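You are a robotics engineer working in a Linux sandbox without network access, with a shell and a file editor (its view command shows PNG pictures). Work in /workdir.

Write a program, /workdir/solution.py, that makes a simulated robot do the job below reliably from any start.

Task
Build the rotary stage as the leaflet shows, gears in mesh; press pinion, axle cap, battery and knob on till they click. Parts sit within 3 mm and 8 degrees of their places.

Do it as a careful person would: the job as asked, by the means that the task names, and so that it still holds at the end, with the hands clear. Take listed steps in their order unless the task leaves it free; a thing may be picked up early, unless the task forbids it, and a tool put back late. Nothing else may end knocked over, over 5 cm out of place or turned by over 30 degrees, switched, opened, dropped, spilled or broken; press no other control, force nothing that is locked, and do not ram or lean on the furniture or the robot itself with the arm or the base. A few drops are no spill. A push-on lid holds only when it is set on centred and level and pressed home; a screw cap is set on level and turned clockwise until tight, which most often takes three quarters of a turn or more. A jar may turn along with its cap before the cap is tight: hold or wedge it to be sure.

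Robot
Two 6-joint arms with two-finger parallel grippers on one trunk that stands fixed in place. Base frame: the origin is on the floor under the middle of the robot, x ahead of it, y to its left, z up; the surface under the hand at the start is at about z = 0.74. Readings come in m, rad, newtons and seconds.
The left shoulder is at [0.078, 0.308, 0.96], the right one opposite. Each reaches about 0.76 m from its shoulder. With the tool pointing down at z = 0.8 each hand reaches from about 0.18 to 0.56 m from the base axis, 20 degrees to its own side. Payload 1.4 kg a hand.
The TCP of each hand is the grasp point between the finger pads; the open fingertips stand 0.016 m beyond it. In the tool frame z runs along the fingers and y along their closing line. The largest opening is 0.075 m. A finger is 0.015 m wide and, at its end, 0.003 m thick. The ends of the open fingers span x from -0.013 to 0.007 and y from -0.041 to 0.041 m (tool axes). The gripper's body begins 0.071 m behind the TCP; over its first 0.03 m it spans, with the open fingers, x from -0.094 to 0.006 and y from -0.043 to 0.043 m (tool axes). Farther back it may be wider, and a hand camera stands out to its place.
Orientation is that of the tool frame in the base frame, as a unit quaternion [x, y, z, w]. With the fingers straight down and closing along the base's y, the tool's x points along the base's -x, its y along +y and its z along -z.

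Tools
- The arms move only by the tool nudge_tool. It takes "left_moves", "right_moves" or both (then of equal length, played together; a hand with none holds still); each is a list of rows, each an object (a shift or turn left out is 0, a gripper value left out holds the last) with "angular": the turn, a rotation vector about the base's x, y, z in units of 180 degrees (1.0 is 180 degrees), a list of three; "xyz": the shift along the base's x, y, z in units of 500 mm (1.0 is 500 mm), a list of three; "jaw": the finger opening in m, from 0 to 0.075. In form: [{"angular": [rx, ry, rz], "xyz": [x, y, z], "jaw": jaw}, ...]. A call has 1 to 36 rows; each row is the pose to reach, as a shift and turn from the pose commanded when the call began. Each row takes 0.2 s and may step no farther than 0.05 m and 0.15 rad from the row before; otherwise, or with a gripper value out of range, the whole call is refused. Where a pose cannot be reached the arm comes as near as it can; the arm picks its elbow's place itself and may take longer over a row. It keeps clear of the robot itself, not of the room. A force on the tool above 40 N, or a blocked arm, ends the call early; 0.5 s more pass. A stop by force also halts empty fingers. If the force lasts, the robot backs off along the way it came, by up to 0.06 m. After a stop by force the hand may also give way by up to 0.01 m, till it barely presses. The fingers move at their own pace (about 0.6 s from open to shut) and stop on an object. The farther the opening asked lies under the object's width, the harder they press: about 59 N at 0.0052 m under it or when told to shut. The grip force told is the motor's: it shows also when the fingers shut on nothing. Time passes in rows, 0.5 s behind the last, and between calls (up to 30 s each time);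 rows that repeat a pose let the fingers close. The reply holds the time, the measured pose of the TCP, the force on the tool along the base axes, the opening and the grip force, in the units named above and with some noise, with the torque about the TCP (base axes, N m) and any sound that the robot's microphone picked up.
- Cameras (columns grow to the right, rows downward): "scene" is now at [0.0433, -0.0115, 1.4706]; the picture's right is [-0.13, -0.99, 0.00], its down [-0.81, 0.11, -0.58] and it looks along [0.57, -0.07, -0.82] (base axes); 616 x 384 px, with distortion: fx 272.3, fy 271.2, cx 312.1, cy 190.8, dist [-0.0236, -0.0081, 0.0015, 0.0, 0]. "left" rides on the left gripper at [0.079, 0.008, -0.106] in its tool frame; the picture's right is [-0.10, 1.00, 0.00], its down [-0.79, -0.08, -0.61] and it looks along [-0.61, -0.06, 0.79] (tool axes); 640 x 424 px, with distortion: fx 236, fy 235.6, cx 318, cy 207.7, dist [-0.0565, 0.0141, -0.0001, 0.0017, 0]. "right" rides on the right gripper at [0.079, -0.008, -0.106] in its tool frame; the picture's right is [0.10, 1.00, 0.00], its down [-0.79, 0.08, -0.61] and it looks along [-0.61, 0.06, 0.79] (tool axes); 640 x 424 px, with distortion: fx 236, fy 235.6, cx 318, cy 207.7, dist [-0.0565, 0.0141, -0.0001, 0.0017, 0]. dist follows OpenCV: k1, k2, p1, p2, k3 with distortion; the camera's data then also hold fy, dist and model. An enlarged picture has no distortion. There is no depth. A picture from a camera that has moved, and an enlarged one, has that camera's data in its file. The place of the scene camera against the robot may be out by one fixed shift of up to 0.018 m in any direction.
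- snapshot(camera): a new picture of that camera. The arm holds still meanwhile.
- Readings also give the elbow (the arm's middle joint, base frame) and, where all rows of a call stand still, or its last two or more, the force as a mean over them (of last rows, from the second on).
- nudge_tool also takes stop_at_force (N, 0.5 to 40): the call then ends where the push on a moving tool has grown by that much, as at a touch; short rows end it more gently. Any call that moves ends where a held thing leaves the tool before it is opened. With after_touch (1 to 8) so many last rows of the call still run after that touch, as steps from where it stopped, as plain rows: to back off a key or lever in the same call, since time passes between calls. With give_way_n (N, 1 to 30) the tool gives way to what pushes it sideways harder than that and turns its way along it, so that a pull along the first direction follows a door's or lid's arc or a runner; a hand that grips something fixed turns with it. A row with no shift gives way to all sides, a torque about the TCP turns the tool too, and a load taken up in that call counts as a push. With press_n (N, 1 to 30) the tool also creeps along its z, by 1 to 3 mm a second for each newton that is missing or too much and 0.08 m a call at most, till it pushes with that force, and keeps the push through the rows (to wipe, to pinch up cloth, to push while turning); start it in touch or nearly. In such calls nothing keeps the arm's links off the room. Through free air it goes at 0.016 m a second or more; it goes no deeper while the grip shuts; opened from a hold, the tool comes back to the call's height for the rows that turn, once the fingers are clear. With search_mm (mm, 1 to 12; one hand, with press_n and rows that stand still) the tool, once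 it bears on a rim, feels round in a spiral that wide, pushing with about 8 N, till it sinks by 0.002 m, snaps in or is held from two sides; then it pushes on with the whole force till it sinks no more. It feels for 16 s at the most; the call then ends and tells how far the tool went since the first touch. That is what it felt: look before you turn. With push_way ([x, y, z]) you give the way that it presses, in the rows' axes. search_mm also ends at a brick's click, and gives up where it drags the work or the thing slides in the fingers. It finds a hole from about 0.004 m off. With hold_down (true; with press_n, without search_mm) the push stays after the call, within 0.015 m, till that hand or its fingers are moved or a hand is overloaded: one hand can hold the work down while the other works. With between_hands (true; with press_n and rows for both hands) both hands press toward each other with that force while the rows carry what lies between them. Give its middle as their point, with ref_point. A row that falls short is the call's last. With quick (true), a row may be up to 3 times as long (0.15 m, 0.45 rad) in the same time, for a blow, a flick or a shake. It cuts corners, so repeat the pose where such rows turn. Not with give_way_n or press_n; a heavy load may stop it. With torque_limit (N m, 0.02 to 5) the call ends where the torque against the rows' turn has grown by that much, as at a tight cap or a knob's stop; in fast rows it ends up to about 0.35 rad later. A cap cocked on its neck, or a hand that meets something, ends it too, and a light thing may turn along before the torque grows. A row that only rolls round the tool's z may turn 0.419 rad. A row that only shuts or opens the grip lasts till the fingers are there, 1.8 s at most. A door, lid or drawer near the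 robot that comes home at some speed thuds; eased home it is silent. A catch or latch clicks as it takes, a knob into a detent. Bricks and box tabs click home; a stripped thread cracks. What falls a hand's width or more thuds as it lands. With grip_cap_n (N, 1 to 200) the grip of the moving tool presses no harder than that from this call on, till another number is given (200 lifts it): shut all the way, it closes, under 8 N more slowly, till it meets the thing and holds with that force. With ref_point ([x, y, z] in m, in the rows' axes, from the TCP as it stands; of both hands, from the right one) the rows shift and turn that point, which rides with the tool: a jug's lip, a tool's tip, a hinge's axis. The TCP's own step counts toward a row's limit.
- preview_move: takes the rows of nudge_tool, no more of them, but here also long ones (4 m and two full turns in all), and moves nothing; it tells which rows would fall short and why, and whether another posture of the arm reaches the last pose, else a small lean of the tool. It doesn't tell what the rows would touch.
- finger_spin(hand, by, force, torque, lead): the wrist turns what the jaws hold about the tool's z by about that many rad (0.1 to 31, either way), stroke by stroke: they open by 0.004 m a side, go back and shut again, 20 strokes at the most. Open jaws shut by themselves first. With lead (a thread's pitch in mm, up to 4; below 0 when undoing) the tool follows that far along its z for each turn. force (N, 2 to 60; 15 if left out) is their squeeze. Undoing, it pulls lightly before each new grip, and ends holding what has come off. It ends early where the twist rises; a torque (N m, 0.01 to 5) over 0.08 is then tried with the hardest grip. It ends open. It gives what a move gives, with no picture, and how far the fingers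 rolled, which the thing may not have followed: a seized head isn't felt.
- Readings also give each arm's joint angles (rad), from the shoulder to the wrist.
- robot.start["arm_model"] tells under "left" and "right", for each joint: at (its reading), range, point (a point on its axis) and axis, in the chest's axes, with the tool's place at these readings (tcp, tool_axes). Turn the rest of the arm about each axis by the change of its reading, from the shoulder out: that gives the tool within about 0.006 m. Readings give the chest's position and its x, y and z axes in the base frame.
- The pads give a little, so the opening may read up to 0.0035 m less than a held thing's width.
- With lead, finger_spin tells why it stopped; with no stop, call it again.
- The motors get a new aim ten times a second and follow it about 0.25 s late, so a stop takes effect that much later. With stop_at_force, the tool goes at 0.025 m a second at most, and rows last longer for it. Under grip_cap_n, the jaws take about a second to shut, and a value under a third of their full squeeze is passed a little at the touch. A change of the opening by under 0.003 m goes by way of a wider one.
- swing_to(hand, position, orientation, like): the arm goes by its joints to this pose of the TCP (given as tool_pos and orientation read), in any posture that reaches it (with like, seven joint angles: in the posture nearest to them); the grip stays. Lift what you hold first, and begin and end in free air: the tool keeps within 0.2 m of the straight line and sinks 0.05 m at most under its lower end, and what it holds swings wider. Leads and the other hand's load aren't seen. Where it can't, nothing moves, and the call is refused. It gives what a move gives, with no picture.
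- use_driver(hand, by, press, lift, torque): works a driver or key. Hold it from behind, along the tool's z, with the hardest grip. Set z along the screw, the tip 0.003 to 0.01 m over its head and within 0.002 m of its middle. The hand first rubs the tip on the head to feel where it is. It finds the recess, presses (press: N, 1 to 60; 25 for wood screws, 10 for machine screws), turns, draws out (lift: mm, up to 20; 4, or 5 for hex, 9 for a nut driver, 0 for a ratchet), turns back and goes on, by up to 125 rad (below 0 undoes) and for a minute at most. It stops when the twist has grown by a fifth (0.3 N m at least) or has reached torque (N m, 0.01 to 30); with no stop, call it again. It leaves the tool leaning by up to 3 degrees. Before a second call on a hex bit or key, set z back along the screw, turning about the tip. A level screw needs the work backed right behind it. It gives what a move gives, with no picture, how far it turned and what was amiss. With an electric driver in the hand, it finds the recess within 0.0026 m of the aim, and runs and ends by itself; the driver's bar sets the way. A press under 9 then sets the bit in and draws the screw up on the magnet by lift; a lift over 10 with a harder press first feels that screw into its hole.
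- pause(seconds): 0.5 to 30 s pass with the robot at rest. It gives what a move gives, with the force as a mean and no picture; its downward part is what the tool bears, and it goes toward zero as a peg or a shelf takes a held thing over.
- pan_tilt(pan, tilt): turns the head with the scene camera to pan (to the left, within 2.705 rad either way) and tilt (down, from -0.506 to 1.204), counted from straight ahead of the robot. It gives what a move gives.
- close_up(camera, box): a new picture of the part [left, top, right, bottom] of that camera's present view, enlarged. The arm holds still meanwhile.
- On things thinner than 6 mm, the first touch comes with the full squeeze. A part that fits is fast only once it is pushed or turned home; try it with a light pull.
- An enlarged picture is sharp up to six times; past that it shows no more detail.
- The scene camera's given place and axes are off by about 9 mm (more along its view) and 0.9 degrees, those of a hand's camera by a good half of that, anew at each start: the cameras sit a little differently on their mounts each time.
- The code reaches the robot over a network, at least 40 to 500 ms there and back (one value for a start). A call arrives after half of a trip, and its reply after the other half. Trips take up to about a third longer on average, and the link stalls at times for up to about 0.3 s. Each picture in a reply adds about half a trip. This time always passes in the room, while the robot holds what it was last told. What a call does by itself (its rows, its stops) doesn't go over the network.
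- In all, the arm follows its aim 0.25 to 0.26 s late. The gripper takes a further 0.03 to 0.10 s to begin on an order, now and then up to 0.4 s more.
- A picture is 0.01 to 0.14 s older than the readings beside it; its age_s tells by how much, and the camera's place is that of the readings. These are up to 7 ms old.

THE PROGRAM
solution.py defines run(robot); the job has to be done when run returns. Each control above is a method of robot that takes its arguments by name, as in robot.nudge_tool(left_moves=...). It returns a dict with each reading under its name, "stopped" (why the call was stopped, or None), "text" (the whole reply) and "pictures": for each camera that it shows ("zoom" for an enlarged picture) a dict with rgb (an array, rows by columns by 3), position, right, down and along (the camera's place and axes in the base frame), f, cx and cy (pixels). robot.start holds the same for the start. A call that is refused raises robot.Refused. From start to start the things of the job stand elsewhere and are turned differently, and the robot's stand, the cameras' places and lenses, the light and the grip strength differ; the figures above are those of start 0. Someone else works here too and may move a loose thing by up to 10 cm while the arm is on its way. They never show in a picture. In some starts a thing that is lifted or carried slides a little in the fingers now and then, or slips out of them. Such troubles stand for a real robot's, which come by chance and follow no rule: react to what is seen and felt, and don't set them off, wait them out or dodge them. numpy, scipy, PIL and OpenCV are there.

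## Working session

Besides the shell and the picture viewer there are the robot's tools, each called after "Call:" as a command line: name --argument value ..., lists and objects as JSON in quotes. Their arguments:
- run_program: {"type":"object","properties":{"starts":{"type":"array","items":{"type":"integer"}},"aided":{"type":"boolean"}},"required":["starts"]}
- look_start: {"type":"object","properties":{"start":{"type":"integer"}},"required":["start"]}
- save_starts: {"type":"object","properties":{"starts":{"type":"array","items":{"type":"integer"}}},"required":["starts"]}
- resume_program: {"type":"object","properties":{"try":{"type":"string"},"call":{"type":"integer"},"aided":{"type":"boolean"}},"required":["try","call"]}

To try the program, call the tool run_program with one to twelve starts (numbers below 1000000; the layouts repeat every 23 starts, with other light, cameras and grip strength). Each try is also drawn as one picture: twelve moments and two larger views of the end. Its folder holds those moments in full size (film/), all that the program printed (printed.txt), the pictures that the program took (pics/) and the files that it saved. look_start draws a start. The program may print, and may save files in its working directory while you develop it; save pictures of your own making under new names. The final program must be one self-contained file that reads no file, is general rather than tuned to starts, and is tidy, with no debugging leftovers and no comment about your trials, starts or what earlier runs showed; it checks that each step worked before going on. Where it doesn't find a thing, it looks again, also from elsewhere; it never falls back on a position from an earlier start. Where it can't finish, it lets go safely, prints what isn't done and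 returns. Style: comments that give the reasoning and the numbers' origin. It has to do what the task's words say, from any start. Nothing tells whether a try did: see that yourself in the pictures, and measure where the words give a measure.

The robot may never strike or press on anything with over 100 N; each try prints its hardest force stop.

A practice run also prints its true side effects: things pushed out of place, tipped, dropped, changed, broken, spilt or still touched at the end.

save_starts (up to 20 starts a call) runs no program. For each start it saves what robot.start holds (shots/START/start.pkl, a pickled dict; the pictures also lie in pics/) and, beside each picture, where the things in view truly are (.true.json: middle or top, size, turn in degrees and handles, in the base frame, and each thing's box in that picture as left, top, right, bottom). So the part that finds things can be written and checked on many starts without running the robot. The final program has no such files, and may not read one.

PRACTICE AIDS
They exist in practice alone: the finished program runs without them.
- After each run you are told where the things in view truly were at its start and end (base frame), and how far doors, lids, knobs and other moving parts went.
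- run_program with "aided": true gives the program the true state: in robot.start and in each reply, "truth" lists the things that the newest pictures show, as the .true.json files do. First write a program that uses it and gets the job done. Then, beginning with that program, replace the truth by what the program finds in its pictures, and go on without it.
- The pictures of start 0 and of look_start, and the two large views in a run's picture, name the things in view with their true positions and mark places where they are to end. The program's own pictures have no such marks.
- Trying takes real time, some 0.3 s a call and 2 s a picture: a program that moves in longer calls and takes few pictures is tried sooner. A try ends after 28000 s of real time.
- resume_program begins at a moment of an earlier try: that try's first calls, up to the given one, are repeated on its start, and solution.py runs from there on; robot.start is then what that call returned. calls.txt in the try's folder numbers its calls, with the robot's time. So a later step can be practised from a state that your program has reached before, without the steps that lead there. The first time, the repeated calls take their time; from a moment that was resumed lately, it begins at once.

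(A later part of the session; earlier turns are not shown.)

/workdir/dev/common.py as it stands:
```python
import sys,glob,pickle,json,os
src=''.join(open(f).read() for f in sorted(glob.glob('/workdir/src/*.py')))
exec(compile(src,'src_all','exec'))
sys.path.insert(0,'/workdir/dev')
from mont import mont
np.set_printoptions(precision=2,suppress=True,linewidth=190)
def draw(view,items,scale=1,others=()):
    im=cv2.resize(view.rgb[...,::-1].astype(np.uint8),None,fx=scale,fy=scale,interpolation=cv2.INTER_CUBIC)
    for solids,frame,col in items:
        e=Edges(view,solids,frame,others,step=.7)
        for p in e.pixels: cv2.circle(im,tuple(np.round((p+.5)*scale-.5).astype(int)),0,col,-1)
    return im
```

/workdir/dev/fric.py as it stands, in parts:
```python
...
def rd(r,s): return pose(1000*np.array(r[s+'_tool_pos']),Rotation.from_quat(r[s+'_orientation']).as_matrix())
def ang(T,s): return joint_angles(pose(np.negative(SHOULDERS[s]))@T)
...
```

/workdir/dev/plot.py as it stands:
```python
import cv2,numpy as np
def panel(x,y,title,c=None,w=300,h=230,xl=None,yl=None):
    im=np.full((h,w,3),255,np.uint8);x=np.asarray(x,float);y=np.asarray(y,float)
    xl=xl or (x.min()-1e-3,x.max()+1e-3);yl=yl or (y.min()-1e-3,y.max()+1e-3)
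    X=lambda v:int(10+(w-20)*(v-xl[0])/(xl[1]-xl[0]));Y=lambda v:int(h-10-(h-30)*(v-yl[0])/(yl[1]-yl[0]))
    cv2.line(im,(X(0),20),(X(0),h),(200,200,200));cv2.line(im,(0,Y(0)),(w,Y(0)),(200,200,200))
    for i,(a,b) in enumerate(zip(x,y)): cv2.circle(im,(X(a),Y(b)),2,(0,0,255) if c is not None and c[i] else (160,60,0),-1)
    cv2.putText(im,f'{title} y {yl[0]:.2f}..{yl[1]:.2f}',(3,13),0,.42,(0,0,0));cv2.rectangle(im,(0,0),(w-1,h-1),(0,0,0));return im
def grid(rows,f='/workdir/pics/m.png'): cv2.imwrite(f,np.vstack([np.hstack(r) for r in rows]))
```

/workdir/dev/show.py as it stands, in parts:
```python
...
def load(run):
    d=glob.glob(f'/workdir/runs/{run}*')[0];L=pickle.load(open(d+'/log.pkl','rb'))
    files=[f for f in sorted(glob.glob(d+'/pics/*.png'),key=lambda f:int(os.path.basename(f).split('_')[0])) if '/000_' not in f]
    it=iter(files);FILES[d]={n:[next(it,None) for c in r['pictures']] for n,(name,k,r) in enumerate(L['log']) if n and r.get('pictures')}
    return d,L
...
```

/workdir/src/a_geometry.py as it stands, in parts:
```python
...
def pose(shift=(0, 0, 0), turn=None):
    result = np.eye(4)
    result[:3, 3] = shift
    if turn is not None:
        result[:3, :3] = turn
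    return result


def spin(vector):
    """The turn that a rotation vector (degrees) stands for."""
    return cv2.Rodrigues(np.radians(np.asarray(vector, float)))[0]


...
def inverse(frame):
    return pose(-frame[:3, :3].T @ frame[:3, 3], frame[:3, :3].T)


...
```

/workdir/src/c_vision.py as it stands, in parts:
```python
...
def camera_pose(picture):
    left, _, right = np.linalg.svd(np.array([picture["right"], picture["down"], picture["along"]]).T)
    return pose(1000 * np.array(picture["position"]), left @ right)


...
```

View /workdir/pics/m.png

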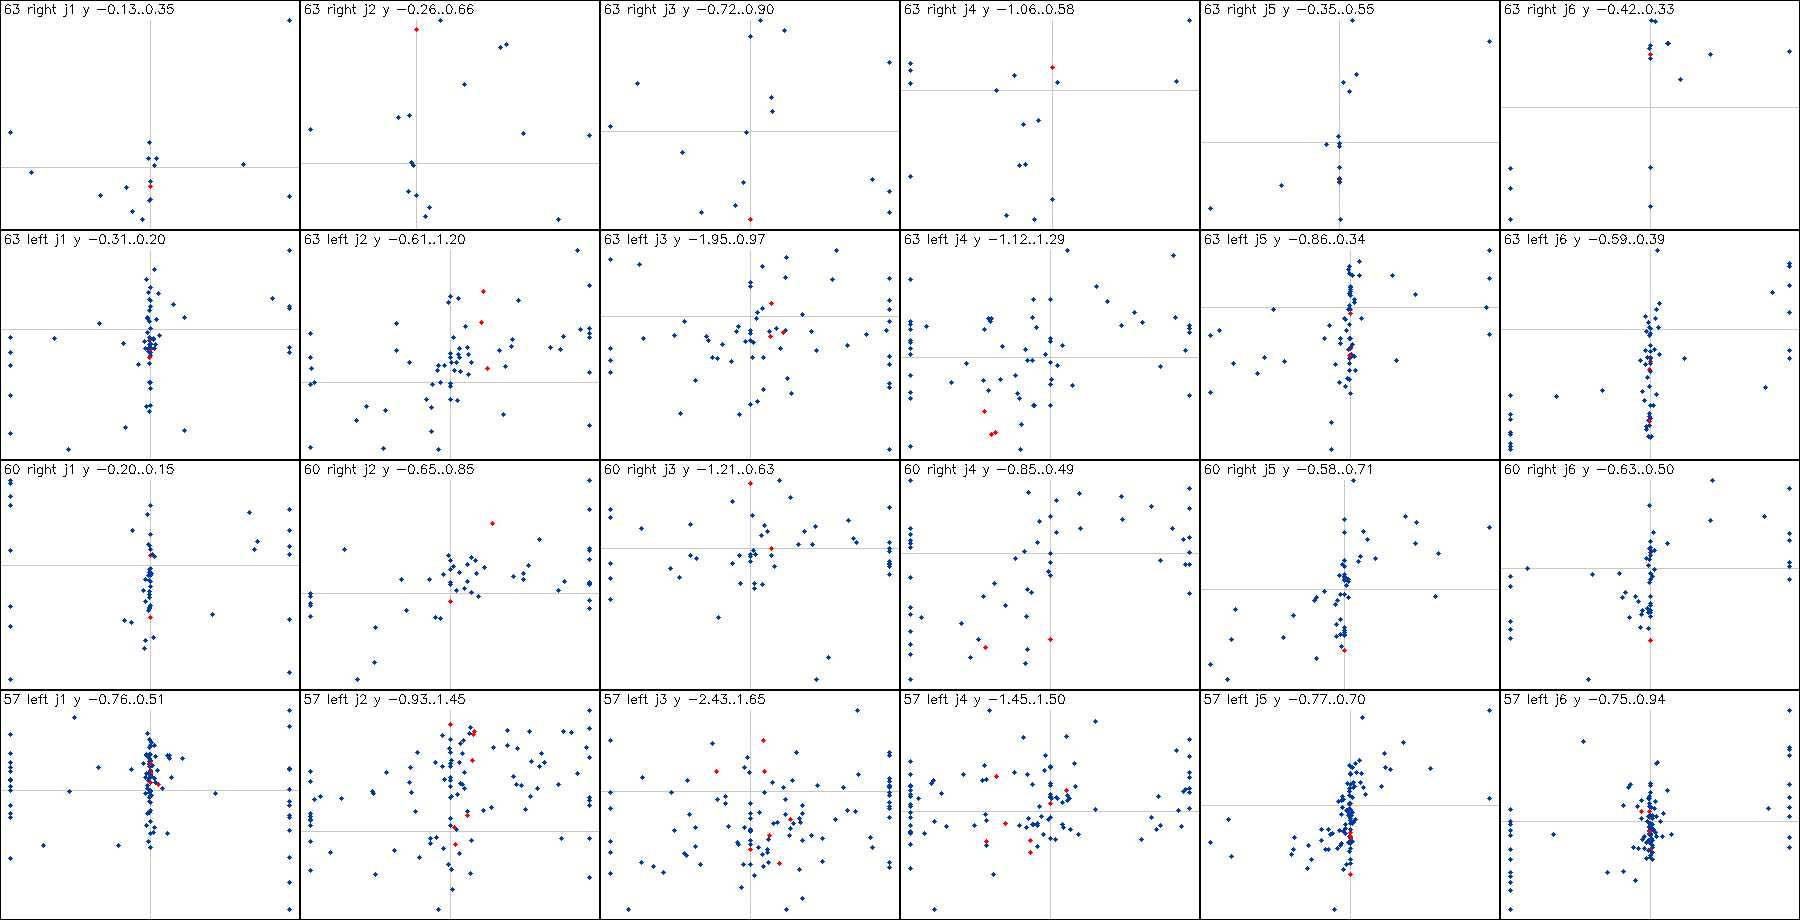

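```bash
cd /workdir/dev; cat > t3.py <<'E'
from fric import *
L=pickle.load(open('/workdir/runs/012_start57/log.pkl','rb'))['log']
s='left';prev=rd(L[0][2],s);cmd=prev.copy();tp=0
for n,(name,k,r) in enumerate(L[:75]):
    if name!='nudge_tool' or s+'_moves' not in k: continue
    row=k[s+'_moves'][-1];now=rd(r,s)
    want=pose(prev[:3,3]+500*np.array(row['xyz']),spin(180*np.array(row['angular']))@prev[:3,:3])
    cmd=pose(cmd[:3,3]+500*np.array(row['xyz']),spin(180*np.array(row['angular']))@cmd[:3,:3])
    if n>14: print(n,len(k[s+'_moves']),f"dt {r['t']-tp:.1f}",'want',(want-prev)[:3,3].round(1),'err',(now-want)[:3,3].round(1),'cmd-read',(cmd-now)[:3,3].round(1),'| dq want',(ang(want,s)-ang(prev,s))[:4],'cmd-q',(ang(cmd,s)-ang(now,s)))
    prev=now;tp=r['t']
E
python3 t3.py
```

```text
15 16 dt 4.4 want [-82.7  44.3  -3.3] err [ 0.1 -1.   0.8] cmd-read [-0.6 -0.6 -0.2] | dq want [-0.32 -0.78 -0.23 21.88] cmd-q [-0.07 -0.07  0.18 -0.1  -0.11 -0.12]
17 8 dt 2.9 want [ -85.7 -138.9  -69. ] err [-0.6 -0.3  1.9] cmd-read [-0.  -0.3 -2.1] | dq want [-14.85  -6.61  28.81 -37.45] cmd-q [ 0.06  0.24  0.1  -0.32 -0.27 -0.13]
19 18 dt 4.8 want [ -0.6  -8.  -27.6] err [ 1.2  0.1 -2. ] cmd-read [-1.3 -0.4 -0.1] | dq want [  2.3   16.86 -24.9   23.69] cmd-q [-0.24 -0.08  0.12  0.1   0.38  0.56]
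21 5 dt 2.1 want [  3.1   4.9 -19.8] err [-1.3 -0.1  2.5] cmd-read [-0.  -0.2 -2.5] | dq want [ 0.54  1.7   1.29 -2.6 ] cmd-q [-0.23  0.27 -0.04 -0.2   0.64  0.26]
23 3 dt 1.7 want [ 0.8  0.1 -2.4] err [ 0.6 -0.5 -2.8] cmd-read [-0.6  0.2  0.3] | dq want [-0.03  0.28 -0.03 -0.36] cmd-q [-0.14 -0.26  0.38 -0.19  0.33  0.03]
25 3 dt 1.7 want [-1.  -0.2  3.6] err [-1.8  1.4 -2.1] cmd-read [ 1.2 -1.2  2.4] | dq want [-0.   -0.55  0.28  0.18] cmd-q [-0.02 -0.08 -0.43  0.2   0.02 -0.13]
27 3 dt 1.8 want [ 1.1 -2.3  2.6] err [ 2.  -0.9  1.8] cmd-read [-0.8 -0.3  0.6] | dq want [ 0.01  0.17 -0.91  0.49] cmd-q [-0.03  0.03 -0.16  0.24 -0.18 -0.16]
28 2 dt 1.3 want [0. 0. 0.] err [-0.2 -0.4  0. ] cmd-read [-0.6  0.1  0.6] | dq want [0. 0. 0. 0.] cmd-q [-0.    0.07 -0.25  0.38 -0.11 -0.08]
29 4 dt 1.5 want [-0.1  0.1 25. ] err [ 1.1  0.4 -2.8] cmd-read [-1.7 -0.2  3.4] | dq want [ 0.   -2.13 -1.75  3.88] cmd-q [-0.13 -0.51  0.21  0.32 -0.08  0.05]
30 20 dt 4.7 want [ 94.9 103.6  75.3] err [-0.6 -1.4  3.4] cmd-read [-1.1  1.2  0. ] | dq want [  7.93  -0.47 -17.08  18.05] cmd-q [-0.02 -0.5   0.97 -0.27  0.1  -0.43]
31 9 dt 2.5 want [ 48.    8.5 -29.2] err [-3.4  0.8 -2.6] cmd-read [2.3 0.4 2.6] | dq want [ 3.27  0.9   5.31 -5.92] cmd-q [ 0.2  -0.68  0.78 -0.84 -0.05 -0.33]
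34 3 dt 2.2 want [  1.9   1.5 -11. ] err [1.9 1.2 1.9] cmd-read [ 0.5 -0.8  0.7] | dq want [ 0.61 -0.36  3.12 -3.33] cmd-q [ 0.08 -0.93  1.65 -1.45 -0.4  -0.23]
36 3 dt 1.9 want [-1.9 -0.7 -8.4] err [-0.3  0.2 -2.1] cmd-read [ 0.7 -1.   2.8] | dq want [-0.06 -0.08  2.01 -1.86] cmd-q [ 0.06 -0.39  0.11 -0.13 -0.32 -0.27]
38 3 dt 1.8 want [-0.2 -0.3 -4.6] err [ 1.5 -0.8  4.2] cmd-read [-0.7 -0.2 -1.4] | dq want [-0.06  0.63 -0.17 -0.17] cmd-q [ 0.03 -0.11  0.48 -0.35 -0.27 -0.04]
40 2 dt 1.5 want [-0.  0. -3.] err [-0.6 -0.5  1. ] cmd-read [-0.2  0.3 -2.4] | dq want [ 0.    0.13  0.43 -0.56] cmd-q [ 0.11  0.06  0.39 -0.43 -0.27  0.03]
42 3 dt 1.8 want [-2.3  0.8  1.5] err [ 2.  -0.4 -1.2] cmd-read [-2.2  0.7 -1.2] | dq want [-0.07 -0.88  1.35 -0.46] cmd-q [ 0.01 -0.3   0.78 -0.19 -0.23 -0.03]
44 2 dt 1.5 want [-0.  0. -3.] err [-0.2 -0.3  2.4] cmd-read [-2.   1.  -3.6] | dq want [ 0.    0.15  0.41 -0.55] cmd-q [ 0.05 -0.15  1.04 -0.61 -0.23  0.08]
46 14 dt 4.0 want [-2.4  0.7 -0.3] err [ 1.9 -0.1  0.5] cmd-read [-3.8  1.1 -4.1] | dq want [-0.08 -0.79  1.58 -0.79] cmd-q [ 0.04  0.2   0.4   0.31 -0.51  0.08]
48 17 dt 4.5 want [-2.4  0.6  1.8] err [-0.5  0.4 -4.4] cmd-read [-3.3  0.8  0.3] | dq want [-0.08 -0.84  1.2  -0.35] cmd-q [ 0.01 -0.45  0.69  0.19 -0.43  0.12]
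50 10 dt 3.1 want [ -0.    0.  -35.8] err [0.2 0.4 3.2] cmd-read [-3.5  0.4 -2.9] | dq want [ 0.    2.51  3.52 -6.02] cmd-q [-0.08  0.26  0.06  0.45 -0.32  0.19]
52 2 dt 1.6 want [0. 0. 0.] err [-2.5  1.1 -3.6] cmd-read [-1.  -0.7  0.7] | dq want [0. 0. 0. 0.] cmd-q [-0.    0.16 -0.55  0.66 -0.4   0.24]
53 5 dt 1.7 want [ 0.  -0.  30.2] err [-0.  -0.3 -1.1] cmd-read [-1.  -0.4  1.8] | dq want [ 0.   -2.23 -2.77  5.  ] cmd-q [-0.01 -0.22 -0.04  0.29 -0.28  0.15]
55 20 dt 5.3 want [-112.1  438.5  162.9] err [-0.5 -2.   0.8] cmd-read [-0.5  1.5  1. ] | dq want [ 58.65 -35.83  22.29   7.04] cmd-q [ 0.13 -0.11 -0.04 -0.07  0.31  0.31]
56 13 dt 3.3 want [-180.5   74.1   32.8] err [0.9 1.8 1.3] cmd-read [-1.4 -0.3 -0.3] | dq want [ 34.47 -20.05  17.16  -0.8 ] cmd-q [ 0.14 -0.25  0.34 -0.12  0.13  0.11]
62 20 dt 12.7 want [ 319.4 -362.3  -80.5] err [-2.1 -1.2  0.6] cmd-read [ 0.8  0.9 -0.9] | dq want [-71.5   33.48 -25.12 -19.54] cmd-q [ 0.03  0.31 -0.35  0.19  0.24 -0.11]
63 13 dt 3.3 want [-111.7 -328.3  -97.2] err [-0.2  0.2  3.2] cmd-read [ 1.   0.7 -4.1] | dq want [-37.44  19.67 -10.4  -15.12] cmd-q [ 0.07  0.37  0.21 -0.49  0.17 -0.  ]
65 3 dt 2.0 want [  2.1   0.9 -29.1] err [-0.4  0.4 -2.9] cmd-read [ 1.4  0.3 -1.2] | dq want [ 0.14  2.23  2.59 -4.86] cmd-q [ 0.08  0.42 -0.59  0.31  0.17  0.02]
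67 5 dt 2.1 want [  0.6   0.1 -20.7] err [1.  0.9 1. ] cmd-read [ 0.4 -0.6 -2.2] | dq want [ 0.09  2.02  1.02 -2.99] cmd-q [-0.03  0.57 -0.66  0.26  0.03 -0.22]
69 3 dt 1.7 want [-0.3 -2.  -1.3] err [ 0.6 -1.6 -0.3] cmd-read [-0.2  1.  -1.9] | dq want [-0.13  0.5  -0.68  0.21] cmd-q [ 0.08  0.24 -0.12  0.19 -0.14 -0.15]
71 3 dt 1.7 want [-2.9  0.9  0.2] err [-0.6  2.  -4. ] cmd-read [ 0.4 -1.   2.1] | dq want [-0.12 -0.56  1.   -0.3 ] cmd-q [-0.02 -0.14 -0.17  0.07 -0.04  0.04]
73 3 dt 1.7 want [ 1.6 -2.7  5.3] err [ 0.8  1.2 -1.1] cmd-read [-0.4 -2.3  3.2] | dq want [-0.07 -0.19 -0.7   0.35] cmd-q [-0.15 -0.2  -0.25  0.14 -0.06  0.17]
74 20 dt 4.7 want [ 58.2 518.4 180.8] err [-2.1 -1.2  5.6] cmd-read [ 1.7 -1.1 -2.4] | dq want [ 61.12 -34.32  14.32  29.64] cmd-q [-0.17  0.6  -0.35  0.01  0.04  0.31]
```

```bash
cd /workdir/dev; cat > t3.py <<'E'
from fric import *
import collections
st=collections.defaultdict(list)
for run in ('012_start57','012_start59','012_start60','012_start62','012_start63','012_start64'):
  L=pickle.load(open(f'/workdir/runs/{run}/log.pkl','rb'))['log']
  for s in ('left','right'):
    cmd=rd(L[0][2],s);mount=inverse(cmd)@camera_pose(L[0][2]['pictures'][s]);pe=None;k_pic=0;ok=True;free=True
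    for n,(name,k,r) in enumerate(L):
        if name=='close_up' and k['camera']==s and ok and free and pe is not None:
            T=camera_pose(r['pictures']['zoom'])@inverse(mount);k_pic+=1
            st[f'pic{min(k_pic,2)}'].append((cmd-T)[:3,3]);st[f'pic{min(k_pic,2)} - reply'].append((T-now)[:3,3])
        if name!='nudge_tool' or s+'_moves' not in k: continue
        row=k[s+'_moves'][-1];now=rd(r,s);k_pic=0
        cmd=pose(cmd[:3,3]+500*np.array(row['xyz']),spin(180*np.array(row['angular']))@cmd[:3,:3])
        if r['stopped']:
            if 'measured one' in r['stopped']: cmd=now;ok=True
            else: ok=False
        if any('out of reach' in key for key in r): ok=False
        e=(cmd-now)[:3,3];size=500*np.linalg.norm(row['xyz']);free=r[s+'_ft_force'][2]<3
        if ok and free and pe is not None:
            key='zero' if size==0 else 'small' if size<8 else 'mid' if size<40 else 'big'
            st[key+' cmd-read'].append(e);st[key+' err(rel)'].append(pe-e)
        pe=e if free else None
for k in sorted(st): v=np.array(st[k]);print(k,len(v),'mean',v.mean(0),'rms',np.sqrt((v**2).mean(0)))
L=pickle.load(open('/workdir/runs/012_start57/log.pkl','rb'))['log']
print([(r['t'],r['left_tool_pos']) for name,k,r in L[74:100] if name=='nudge_tool'])
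print([k for k in L[20][2]], L[20][2]['pictures']['zoom'].keys())
E
python3 t3.py
```

```text
big cmd-read 238 mean [ 0.05  0.04 -0.82] rms [1.65 1.38 1.64]
big err(rel) 238 mean [0.03 0.08 1.11] rms [2.66 1.65 2.44]
mid cmd-read 200 mean [ 0.25  0.21 -0.37] rms [1.46 1.32 1.99]
mid err(rel) 200 mean [-0.05 -0.03 -0.92] rms [1.05 0.83 2.25]
pic1 435 mean [ 0.24  0.23 -1.22] rms [1.57 1.22 2.11]
pic1 - reply 435 mean [-0.07 -0.05  0.14] rms [0.83 0.58 0.36]
pic2 67 mean [ 0.79  0.52 -1.38] rms [1.73 1.21 1.99]
pic2 - reply 67 mean [-0.38  0.21  0.19] rms [0.95 0.58 0.44]
small cmd-read 153 mean [ 0.17  0.24 -0.96] rms [1.51 1.4  1.83]
small err(rel) 153 mean [0.15 0.11 0.25] rms [0.92 0.65 1.59]
zero cmd-read 63 mean [-0.19  0.   -1.31] rms [1.56 1.34 1.88]
zero err(rel) 63 mean [ 0.22 -0.15 -0.07] rms [0.76 0.55 0.93]
[(120.4, [0.4823, 0.3792, 0.9643]), (123.9, [0.2169, 0.5515, 1.0063]), (136.7, [0.2168, 0.5512, 1.0063]), (138.4, [0.2168, 0.5511, 1.0063]), (143.1, [0.2168, 0.551, 1.0063]), (147.5, [0.2168, 0.551, 1.0064]), (150.9, [0.2168, 0.551, 1.0064]), (152.8, [0.2168, 0.551, 1.0064]), (154.9, [0.2168, 0.551, 1.0064]), (156.6, [0.2168, 0.551, 1.0064]), (158.8, [0.2168, 0.551, 1.0065]), (160.3, [0.2168, 0.551, 1.0065]), (163.6, [0.2168, 0.5509, 1.0064])]
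['stopped', '5.89 times; it has an f, cx and cy of its own', 'truth', 'pictures'] dict_keys(['position', 'right', 'down', 'along', 'f', 'cx', 'cy', 'age_s'])
```

```bash
cd /workdir && ls -la . src dev && wc -l src/*.py && cat src/a_geometry.py src/b_models.py
```

```text
.:
total 124
drwxr-xr-x  9 agent agent  4096 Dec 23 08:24 .
drwxr-xr-x 22 root  root   4096 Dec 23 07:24 ..
drwxr-xr-x  2 agent agent  4096 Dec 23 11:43 __pycache__
drwxr-xr-x  2 agent agent  4096 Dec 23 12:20 dev
drwxr-xr-x  2 agent agent  4096 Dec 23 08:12 pics
drwxr-xr-x 38 agent agent  4096 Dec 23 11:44 runs
drwxr-xr-x 25 agent agent  4096 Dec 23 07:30 shots
-rw-r--r--  1 agent agent 85544 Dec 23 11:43 solution.py
drwxr-xr-x  2 agent agent  4096 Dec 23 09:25 src
drwxr-xr-x  3 agent agent  4096 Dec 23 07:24 start0

dev:
total 164
drwxr-xr-x 2 agent agent  4096 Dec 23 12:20 .
drwxr-xr-x 9 agent agent  4096 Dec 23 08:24 ..
-rw-r--r-- 1 agent agent  1275 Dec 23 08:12 an6.py
-rw-r--r-- 1 agent agent 28547 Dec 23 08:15 an6b.pkl
-rw-r--r-- 1 agent agent  2631 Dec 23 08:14 an6b.py
-rw-r--r-- 1 agent agent  1590 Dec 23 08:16 an6c.py
-rw-r--r-- 1 agent agent  1593 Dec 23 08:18 an6d.py
-rwxr-xr-x 1 agent agent   170 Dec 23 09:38 build.sh
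-rw-r--r-- 1 agent agent  1853 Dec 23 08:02 bundle.py
-rw-r--r-- 1 agent agent  4014 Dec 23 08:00 calbase.py
-rw-r--r-- 1 agent agent  1471 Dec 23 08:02 calbase2.py
-rw-r--r-- 1 agent agent  1682 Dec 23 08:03 calfing.py
-rw-r--r-- 1 agent agent  3617 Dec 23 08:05 calfing2.py
-rw-r--r-- 1 agent agent  3262 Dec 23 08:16 calfing3.py
-rw-r--r-- 1 agent agent  3286 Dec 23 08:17 calfing4.py
-rw-r--r-- 1 agent agent  3917 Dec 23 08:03 calparts.py
-rw-r--r-- 1 agent agent  3119 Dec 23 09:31 calparts2.py
-rw-r--r-- 1 agent agent   603 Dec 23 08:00 common.py
-rw-r--r-- 1 agent agent  1384 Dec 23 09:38 det_test.py
-rw-r--r-- 1 agent agent  1535 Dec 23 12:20 fric.py
-rw-r--r-- 1 agent agent  1994 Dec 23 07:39 kin.py
-rw-r--r-- 1 agent agent   842 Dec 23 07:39 kin0.py
-rw-r--r-- 1 agent agent  2246 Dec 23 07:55 lib0.py
-rw-r--r-- 1 agent agent   887 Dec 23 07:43 mont.py
-rw-r--r-- 1 agent agent  1581 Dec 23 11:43 plan_test.py
-rw-r--r-- 1 agent agent   790 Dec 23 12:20 plot.py
-rw-r--r-- 1 agent agent  1389 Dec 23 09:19 show.py
-rw-r--r-- 1 agent agent   412 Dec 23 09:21 t1.py
-rw-r--r-- 1 agent agent   696 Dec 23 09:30 t2.py
-rw-r--r-- 1 agent agent  1721 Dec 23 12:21 t3.py
-rw-r--r-- 1 agent agent  3647 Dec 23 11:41 tail0.py
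-rw-r--r-- 1 agent agent   789 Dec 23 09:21 tail1.py
-rw-r--r-- 1 agent agent   579 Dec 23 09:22 tail2.py
-rw-r--r-- 1 agent agent   907 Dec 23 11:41 tail3.py
-rw-r--r-- 1 agent agent  2974 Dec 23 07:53 tri0.py

src:
total 104
drwxr-xr-x 2 agent agent  4096 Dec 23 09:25 .
drwxr-xr-x 9 agent agent  4096 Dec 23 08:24 ..
-rw-r--r-- 1 agent agent 10075 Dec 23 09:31 a_geometry.py
-rw-r--r-- 1 agent agent  7213 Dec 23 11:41 b_models.py
-rw-r--r-- 1 agent agent  8944 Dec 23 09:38 c_vision.py
-rw-r--r-- 1 agent agent 17922 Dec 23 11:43 d_arm.py
-rw-r--r-- 1 agent agent  9168 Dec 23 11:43 e_plan.py
-rw-r--r-- 1 agent agent 10629 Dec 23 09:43 f_scene.py
-rw-r--r-- 1 agent agent 17946 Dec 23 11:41 g_task.py
  214 src/a_geometry.py
  133 src/b_models.py
  166 src/c_vision.py
  325 src/d_arm.py
  157 src/e_plan.py
  187 src/f_scene.py
  370 src/g_task.py
 1552 total
import itertools
import math

import cv2
import numpy as np
from scipy.spatial import ConvexHull
from scipy.spatial.transform import Rotation

# Lengths are in mm and angles in degrees, except where they go to or come from the robot.
# A pose is a 4 x 4 matrix that takes a body's own coordinates to those of its parent frame.

UP = np.array([0.0, 0.0, 1.0])


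def pose(shift=(0, 0, 0), turn=None):
    result = np.eye(4)
    result[:3, 3] = shift
    if turn is not None:
        result[:3, :3] = turn
    return result


def spin(vector):
    """The turn that a rotation vector (degrees) stands for."""
    return cv2.Rodrigues(np.radians(np.asarray(vector, float)))[0]


def spin_of(turn):
    return np.degrees(Rotation.from_matrix(turn[:3, :3]).as_rotvec())


def upright(x, y, z, yaw=0.0):
    return pose((x, y, z), spin((0, 0, yaw)))


def inverse(frame):
    return pose(-frame[:3, :3].T @ frame[:3, 3], frame[:3, :3].T)


def carry(frame, points):
    return np.asarray(points, float) @ frame[:3, :3].T + frame[:3, 3]


def turned(frame, vector, pivot):
    """The frame after a turn about a point of its parent frame."""
    turn = spin(vector)
    return pose(pivot - turn @ pivot, turn) @ frame


def unit(vectors):
    vectors = np.asarray(vectors, float)
    return vectors / np.maximum(np.linalg.norm(vectors, axis=-1, keepdims=True), 1e-9)


def heading(vector):
    return math.degrees(math.atan2(vector[1], vector[0]))


def toward(angle):
    return np.array([math.cos(math.radians(angle)), math.sin(math.radians(angle)), 0.0])


def wrap(angle, period=360.0):
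    return (angle + period / 2) % period - period / 2


def lean(frame):
    """By how many degrees a body's z axis is off its parent's."""
    return math.degrees(math.acos(np.clip(frame[2, 2], -1, 1)))


def levelling(axis, goal=UP):
    """The shortest turn that lays axis on goal."""
    cross = np.cross(axis, goal)
    return unit(cross) * math.degrees(math.atan2(np.linalg.norm(cross), np.dot(axis, goal)))


def circle(radius, at=(0, 0), corners=48, phase=0.0):
    angles = math.radians(phase) + np.arange(corners) * 2 * np.pi / corners
    return np.asarray(at, float) + radius * np.c_[np.cos(angles), np.sin(angles)]


def oblong(length, width, at=(0, 0), rounding=0.0):
    signs = ((1, 1), (-1, 1), (-1, -1), (1, -1))
    arcs = [circle(rounding, (sx * (length / 2 - rounding), sy * (width / 2 - rounding)), 16, 90 * k)
            [:5 if rounding else 1] for k, (sx, sy) in enumerate(signs)]
    return np.vstack(arcs) + at


def toothed(teeth, flank):
    """A gear's outline with a tooth on the x axis; flank lists (radius, half thickness), root to tip."""
    side = np.array([(math.sqrt(r * r - h * h), h) for r, h in flank])
    tooth = np.vstack([side * (1, -1), side[::-1]])
    return np.vstack([tooth @ spin((0, 0, 360 * k / teeth))[:2, :2].T for k in range(teeth)])


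# An edge is sought as a fall in one mix of red, green and blue from inside a face to outside it.
BRIGHT, DARK, EITHER, UNSEEN = "bright", "dark", "either", None
MIXES = {BRIGHT: (.33, .34, .33), DARK: (-.33, -.34, -.33), EITHER: (.33, .34, .33),
         "red": (.8, -.4, -.4), "orange": (.7, -.1, -.6), "yellow": (.45, .35, -.8),
         "green": (-.6, .9, -.3), "blue": (-.65, -.1, .75)}
MIX_NAMES = list(MIXES)
MIX_WEIGHTS = np.array([MIXES[name] for name in MIX_NAMES], np.float32)


class Solid:
    """An outline with holes, drawn upward from z0 to z1.

    rim, crease, foot and side tell how the edges show: the top's edge against what lies behind, the
    top's edge against its own wall, the wall's lower edge, and the wall's upright contour. A hole shows
    only its top edge, as bore tells; without a bore it is a window, with edges like those outside.
    """

    def __init__(self, outline, z0, z1, holes=(), fillet=0.0, foot_fillet=0.0,
                 rim=BRIGHT, crease=BRIGHT, foot=UNSEEN, side=UNSEEN, bore=BRIGHT):
        self.z0, self.z1, self.fillet, self.foot_fillet = z0, z1, fillet, foot_fillet
        self.shows = dict(rim=rim, crease=crease, foot=foot, side=side, bore=bore)
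        loops = [outline] + [hole[::-1] for hole in holes]
        self.count = len(outline)
        self.start = np.vstack(loops)
        self.run = np.vstack([np.roll(loop, -1, 0) - loop for loop in loops])
        self.normal = unit(np.c_[self.run[:, 1], -self.run[:, 0]])
        self.corners = np.array([(*xy, z) for z in (z0, z1) for xy in outline])
        self.middle = outline.mean(0)
        self.radius = np.linalg.norm(outline - self.middle, axis=1).max()

    def edges(self, eye, step):
        """Rows of (point, direction along the edge, direction out of the face, mix) as seen from eye."""
        lengths = np.linalg.norm(self.run, axis=1)
        ends = np.cumsum(lengths)
        marks = np.arange(step / 2, ends[-1], step)
        k = np.searchsorted(ends, marks)
        flat = self.start[k] + self.run[k] * (1 - (ends[k] - marks) / lengths[k])[:, None]
        zeros = np.zeros(len(k))
        along, out = np.c_[unit(self.run[k]), zeros], np.c_[self.normal[k], zeros]
        faces = np.einsum("ij,ij->i", eye[:2] - self.start, self.normal) > 0
        outer, facing = (k < self.count) | (not self.shows["bore"]), faces[k]

        def rounded(z, fillet, way):
            # A rounded edge shows where the line of sight grazes it.
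            core = np.c_[flat, zeros + z] - fillet * (out + way * UP)
            normal = unit(np.cross(along, core - eye))
            return core + fillet * normal * np.sign(np.einsum("ij,ij->i", normal, out + way * UP))[:, None]

        top, rows = np.c_[flat, zeros + self.z1], []
        for kind, points, outward, chosen in (
                ("rim", rounded(self.z1, self.fillet, 1), out, outer & ~facing),
                ("crease", top, out, outer & facing), ("bore", top, out, ~outer),
                ("foot", rounded(self.z0, self.foot_fillet, -1), -UP + 0 * out, outer & facing)):
            if self.shows[kind]:
                rows.append(np.c_[points, along, outward, zeros + MIX_NAMES.index(self.shows[kind])][chosen])
        if self.shows["side"]:
            heights = np.arange(self.z0 + self.foot_fillet + step / 2, self.z1 - self.fillet, step)
            for i in np.flatnonzero(faces[:self.count] != np.roll(faces[:self.count], 1)):
                outward = unit(self.normal[i] + self.normal[(i - 1) % self.count])
                rows += [[[*self.start[i], z, *UP, *outward, 0, MIX_NAMES.index(self.shows["side"])]] for z in heights]
        return np.vstack(rows) if rows else np.zeros((0, 10))

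    def covers(self, flat):
        """Which points of the plane lie within the outline and in no hole."""
        rise = flat[:, 1:] - self.start[:, 1]
        crossed = (rise >= 0) != (rise >= self.run[:, 1])
        where = self.start[:, 0] + rise * self.run[:, 0] / np.where(self.run[:, 1] == 0, 1, self.run[:, 1])
        return (crossed & (where > flat[:, :1])).sum(1) % 2 == 1

    def hides(self, points, eye):
        """Which points this solid hides from eye. The first 0.4 mm don't count: edges lie on solids."""
        rays = eye - points
        rise = np.where(np.abs(rays[:, 2]) < 1e-6, 1e-6, rays[:, 2])
        low, high = (self.z0 - points[:, 2]) / rise, (self.z1 - 0.4 * self.fillet - points[:, 2]) / rise
        enter = np.maximum(np.minimum(low, high), (0.4 + self.fillet + self.foot_fillet) / np.linalg.norm(rays, axis=1))
        leave = np.minimum(np.maximum(low, high), 1)
        a, d = points[:, :2] + enter[:, None] * rays[:, :2], (leave - enter)[:, None] * rays[:, :2]
        nearest = np.clip(np.einsum("ij,ij->i", self.middle - a, d) / (np.einsum("ij,ij->i", d, d) + 1e-9), 0, 1)
        hidden = (enter < leave) & (np.linalg.norm(a + nearest[:, None] * d - self.middle, axis=1) < self.radius)
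        if hidden.any():
            a, d = a[hidden], d[hidden]
            gx, gy = self.start[:, 0] - a[:, :1], self.start[:, 1] - a[:, 1:]
            skew = d[:, :1] * self.run[:, 1] - d[:, 1:] * self.run[:, 0] + 1e-12
            on_ray, on_edge = (gx * self.run[:, 1] - gy * self.run[:, 0]) / skew, (gx * d[:, 1:] - gy * d[:, :1]) / skew
            hidden[hidden] = ((on_ray > 0) & (on_ray < 1) & (on_edge >= 0) & (on_edge < 1)).any(1) | self.covers(a)
        return hidden

    def distance(self, points):
        """How far points are from this solid; 0 within it."""
        gap = points[:, None, :2] - self.start
        share = np.clip(np.einsum("ijk,jk->ij", gap, self.run) / np.einsum("jk,jk->j", self.run, self.run), 0, 1)
        aside = np.linalg.norm(gap - share[..., None] * self.run, axis=2).min(1) * ~self.covers(points[:, :2])
        return np.hypot(aside, np.maximum(0, np.maximum(points[:, 2] - self.z1, self.z0 - points[:, 2])))


class Hull:
    """A convex piece of any shape. It hides what lies within margin of it; only its contour shows."""

    def __init__(self, corners, shows=UNSEEN, margin=0.0):
        self.hull, self.shows, self.margin = ConvexHull(corners), shows, margin

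    def edges(self, eye, step):
        hull, rows = self.hull, [np.zeros((0, 10))]
        faces = hull.equations[:, :3] @ eye + hull.equations[:, 3] > 0
        for i, k in zip(*np.nonzero(faces[:, None] & ~faces[hull.neighbors] & bool(self.shows))):
            a, b = hull.points[np.delete(hull.simplices[i], k)]
            marks = np.arange(step / 2, np.linalg.norm(b - a), step)[:, None]
            rest = np.r_[unit(b - a), unit(a - hull.points.mean(0)), MIX_NAMES.index(self.shows)]
            rows.append(np.c_[a + marks * unit(b - a), rest + 0 * marks])
        return np.vstack(rows)

    def hides(self, points, eye):
        normals, offsets = self.hull.equations[:, :3], self.hull.equations[:, 3] - self.margin
        height, slope = points @ normals.T + offsets, (eye - points) @ normals.T + 1e-9
        crossing = -height / slope
        enter = np.maximum(np.where(slope < 0, crossing, 0).max(1), 0)
        leave = np.minimum(np.where(slope > 0, crossing, 1).min(1), 1)
        return (leave - enter) * np.linalg.norm(eye - points, axis=1) > 0.5


# ---------------------------------------------------------------- the kit and the gripper

# All sizes were measured on the kit. The base's frame lies on the middle of the plate's top, with x to
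# the right and y away as the leaflet draws it. A part's frame lies on the middle of its foot.

TABLE = -12.0  # the plate is 10 mm thick and stands on 2 mm feet
SPINDLE, AXLE, DIAL = (0.0, 0.0), (46.94, 27.1), (79.0, -79.0)
MOTOR, BATTERY = (62.53, -2.21), (-28.0, -74.0)
SOCKETS = [tuple(70 * toward(angle)[:2]) for angle in (85, 200, 312)]


def cradle(at, length, width, gap, height, wall=2.88):
    """Two brackets that leave a gap for the fingers in the middle of each long side."""
    x, y = length / 2, width / 2
    bracket = np.array([(gap / 2, y), (gap / 2, y - wall), (x - wall, y - wall), (x - wall, wall - y),
                        (gap / 2, wall - y), (gap / 2, -y), (x, -y), (x, y)])
    return [Solid(bracket * sign + at, 0, height) for sign in (1, -1)]


def pin(radius, at, z0, z1):
    return Solid(circle(radius, at), z0, z1, fillet=0.5, rim=EITHER, crease=UNSEEN, side=DARK)


BASE = [Solid(oblong(200, 200, rounding=4), -10, 0, fillet=3.5, foot_fillet=3.5, crease=UNSEEN, foot=BRIGHT),
        *[Solid(circle(13.42, at), 0, 10, [circle(10.42, at)]) for at in SOCKETS],
        *cradle(MOTOR, 42.8, 32.8, 16.35, 11), *cradle(BATTERY, 81.9, 27.9, 32.3, 9),
        pin(5, SPINDLE, 0, 35.8), pin(3, AXLE, 23.8, 41.2), pin(3, DIAL, 6, 16.2),
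        Solid(circle(6.87, AXLE), 0, 23.8, rim=EITHER, side=DARK),
        Solid(circle(8, DIAL, 6, 30), 0, 6, rim=DARK, crease=EITHER, side=DARK, foot=DARK),
        *[Solid(circle(3.3, at), 0, 1.5, rim=DARK, crease=UNSEEN, foot=DARK)
          for at in ((87, 87), (-87, 87), (-87, -87))]]


def dyed(colour, **others):
    return {"rim": colour, "foot": colour, "side": colour, **others}


def gear(teeth, root, tip, colour, holes=()):
    flank = [(root + share * (tip - root), half) for share, half in ((0, 2.05), (.5, 1.88), (.78, 1.3), (1, .53))]
    return Solid(toothed(teeth, flank), 0, 9.5, holes, **dyed(colour))


SHAPES = {
    "bush": [Solid(circle(9), 0, 24, [circle(5.5)], 0.3, 0.3, **dyed("yellow", crease=EITHER, bore=EITHER))],
    "motor": [Solid(oblong(36, 26, rounding=0.5), 0, 22, (), 0.3, 1.8, **dyed(EITHER, crease=EITHER)),
              Solid(circle(5.8), 22, 24.1, **dyed("yellow", crease=UNSEEN)),
              Solid(circle(2.45), 24.1, 32.7, fillet=0.7, rim=EITHER, crease=UNSEEN, side=EITHER)],
    "pinion": [gear(10, 11.58, 17.4, "red"), Solid(circle(7.27), 9.5, 17.6, fillet=0.5, rim=EITHER)],
    "idler": [gear(12, 14.6, 20.4, "yellow", [circle(3.4)])],
    "cap": [Solid(circle(8), 0, 11.7, fillet=1.3, foot_fillet=0.5, **dyed("green", crease=UNSEEN))],
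    "gear": [gear(24, 32.47, 38.4, "blue"), Solid(circle(15.93), 9.5, 23.4, [circle(8.5)], rim=EITHER)],
    "post": [Solid(circle(10), 0, 42.8, (), 1.7, 1.7, **dyed(DARK, crease=UNSEEN)),
             Solid(circle(5.5), 42.8, 47.5, rim=UNSEEN, crease=UNSEEN)],  # its ball mirrors the room
    "battery": [Solid(oblong(75, 20.8), 0, 23.6, **dyed(DARK, crease=EITHER))],
    "knob": [Solid(circle(10.25), 0, 11, **dyed("orange", crease=UNSEEN)),
             Solid(circle(9.8), 11, 17, fillet=1.5, **dyed("orange", crease=UNSEEN, foot=UNSEEN))],
    "platter": [Solid(circle(85, corners=96), 0, 7.9, [oblong(27.9, 34.2, (x, 0), 4) for x in (31, -31)],
                      rim=DARK, foot=DARK, bore=UNSEEN),
                *[Solid(oblong(9.4, 1.8, (77.9, 0)) @ spin(UP * angle)[:2, :2], 7.9, 8) for angle in range(0, 360, 30)]],
}


class Kind:
    """What there is to know about one kind of part.

    paint: the colour by which it is sought; the grey motor is sought by its brass collar.
    period: the turn after which it looks the same (0 if it is round).
    grips: (the way the hand faces in the part's frame, the width between the pads).
    lows: the heights over its foot at which the fingertips may stand.
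    entry: how far above its seat it first meets its counterpart.
    """

    def __init__(self, name, paint, period, grips, lows, entry, clicks=False):
        self.name, self.paint, self.period, self.grips, self.lows = name, paint, period, grips, lows
        self.entry, self.clicks, self.solids = entry, clicks, SHAPES[name]
        self.painted = {"motor": self.solids[1:2], "platter": self.solids[:1]}.get(name, self.solids)
        self.corners = np.vstack([solid.corners for solid in self.solids])
        self.height = max(solid.z1 for solid in self.solids)
        self.radius = max(solid.radius for solid in self.solids)
        self.middle = UP * self.height / 2


def all_round(width, step=10):
    return [(angle, width) for angle in range(0, 360, step)]


KINDS = {kind.name: kind for kind in (
    Kind("bush", "yellow", 0, all_round(18), (9, 13), 35.8),
    Kind("motor", "yellow", 180, [(0, 26), (90, 36), (180, 26), (270, 36)], (13,), 11),
    Kind("pinion", "red", 36, all_round(14.5, 9), (10,), 9, clicks=True),
    Kind("idler", "yellow", 30, all_round(40.8, 30), (1,), 17.4),
    Kind("cap", "green", 0, all_round(16), (3,), 7.2, clicks=True),
    Kind("gear", "blue", 15, all_round(32, 15), (11,), 11.8),
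    Kind("post", DARK, 0, all_round(20), (18, 24, 29), 10),
    Kind("battery", DARK, 180, [(0, 21), (180, 21)], (12,), 9, clicks=True),
    Kind("knob", "orange", 0, all_round(21), (4,), 10.2, clicks=True),
    Kind("platter", DARK, 180, [(90, 34.2), (270, 34.2)], (0.5,), 8.4))}

# The leaflet's steps in their order, each part with its seat. The gears' turns are the leaflet's, in
# which they mesh.
STEPS = [("bush", upright(*SPINDLE, 0)), ("motor", upright(*MOTOR, 0)), ("pinion", upright(*MOTOR, 24, 7.2)),
         ("idler", upright(*AXLE, 23.8, 15)), ("cap", upright(*AXLE, 34)), ("gear", upright(*SPINDLE, 24)),
         *[("post", upright(*at, 0)) for at in SOCKETS],
         ("battery", upright(*BATTERY, 0)), ("knob", upright(*DIAL, 6)), ("platter", upright(*SPINDLE, 48))]
REST = [Solid(circle(43), -20, 0)]  # the wooden block under the platter, in the platter's frame


class Part:
    def __init__(self, kind, frame):
        self.kind, self.frame, self.seated = kind, frame, False

    @property
    def middle(self):
        return carry(self.frame, self.kind.middle)


# A finger's cross-sections at its tip, knee and root; y counts from the face of the pad.
FINGER = np.array([[(3.4, 0, 15.8), (4, 2.6, 15.8), (-6.5, 1.9, 15.8), (-6.5, 0, 15.8)],
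                   [(10.1, 0, -11.3), (4.6, 6.9, -11.3), (-28.8, 6, -11.9), (-28.8, 0, -11.9)],
                   [(6, 0, -58), (5.3, 24.7, -58), (-60, 28, -50), (-60, 0, -46)]])


def fingers(opening, shows=UNSEEN, margin=0.0):
    """Both fingers in the tool's frame, each as two wedges."""
    return [Hull((np.vstack(FINGER[k:k + 2]) + (0, opening / 2, 0)) * (1, side, 1), shows, margin)
            for side in (1, -1) for k in (0, 1)]


# Fingers, gripper, camera and wrist, generously, as they hide things from the head.
ARM_END = [*fingers(34, margin=4), Hull(np.array(list(itertools.product((-105, 20), (-60, 60), (-230, -55))), float)),
           Hull(np.array(list(itertools.product((0, 105), (-30, 30), (-135, -80))), float))]
```

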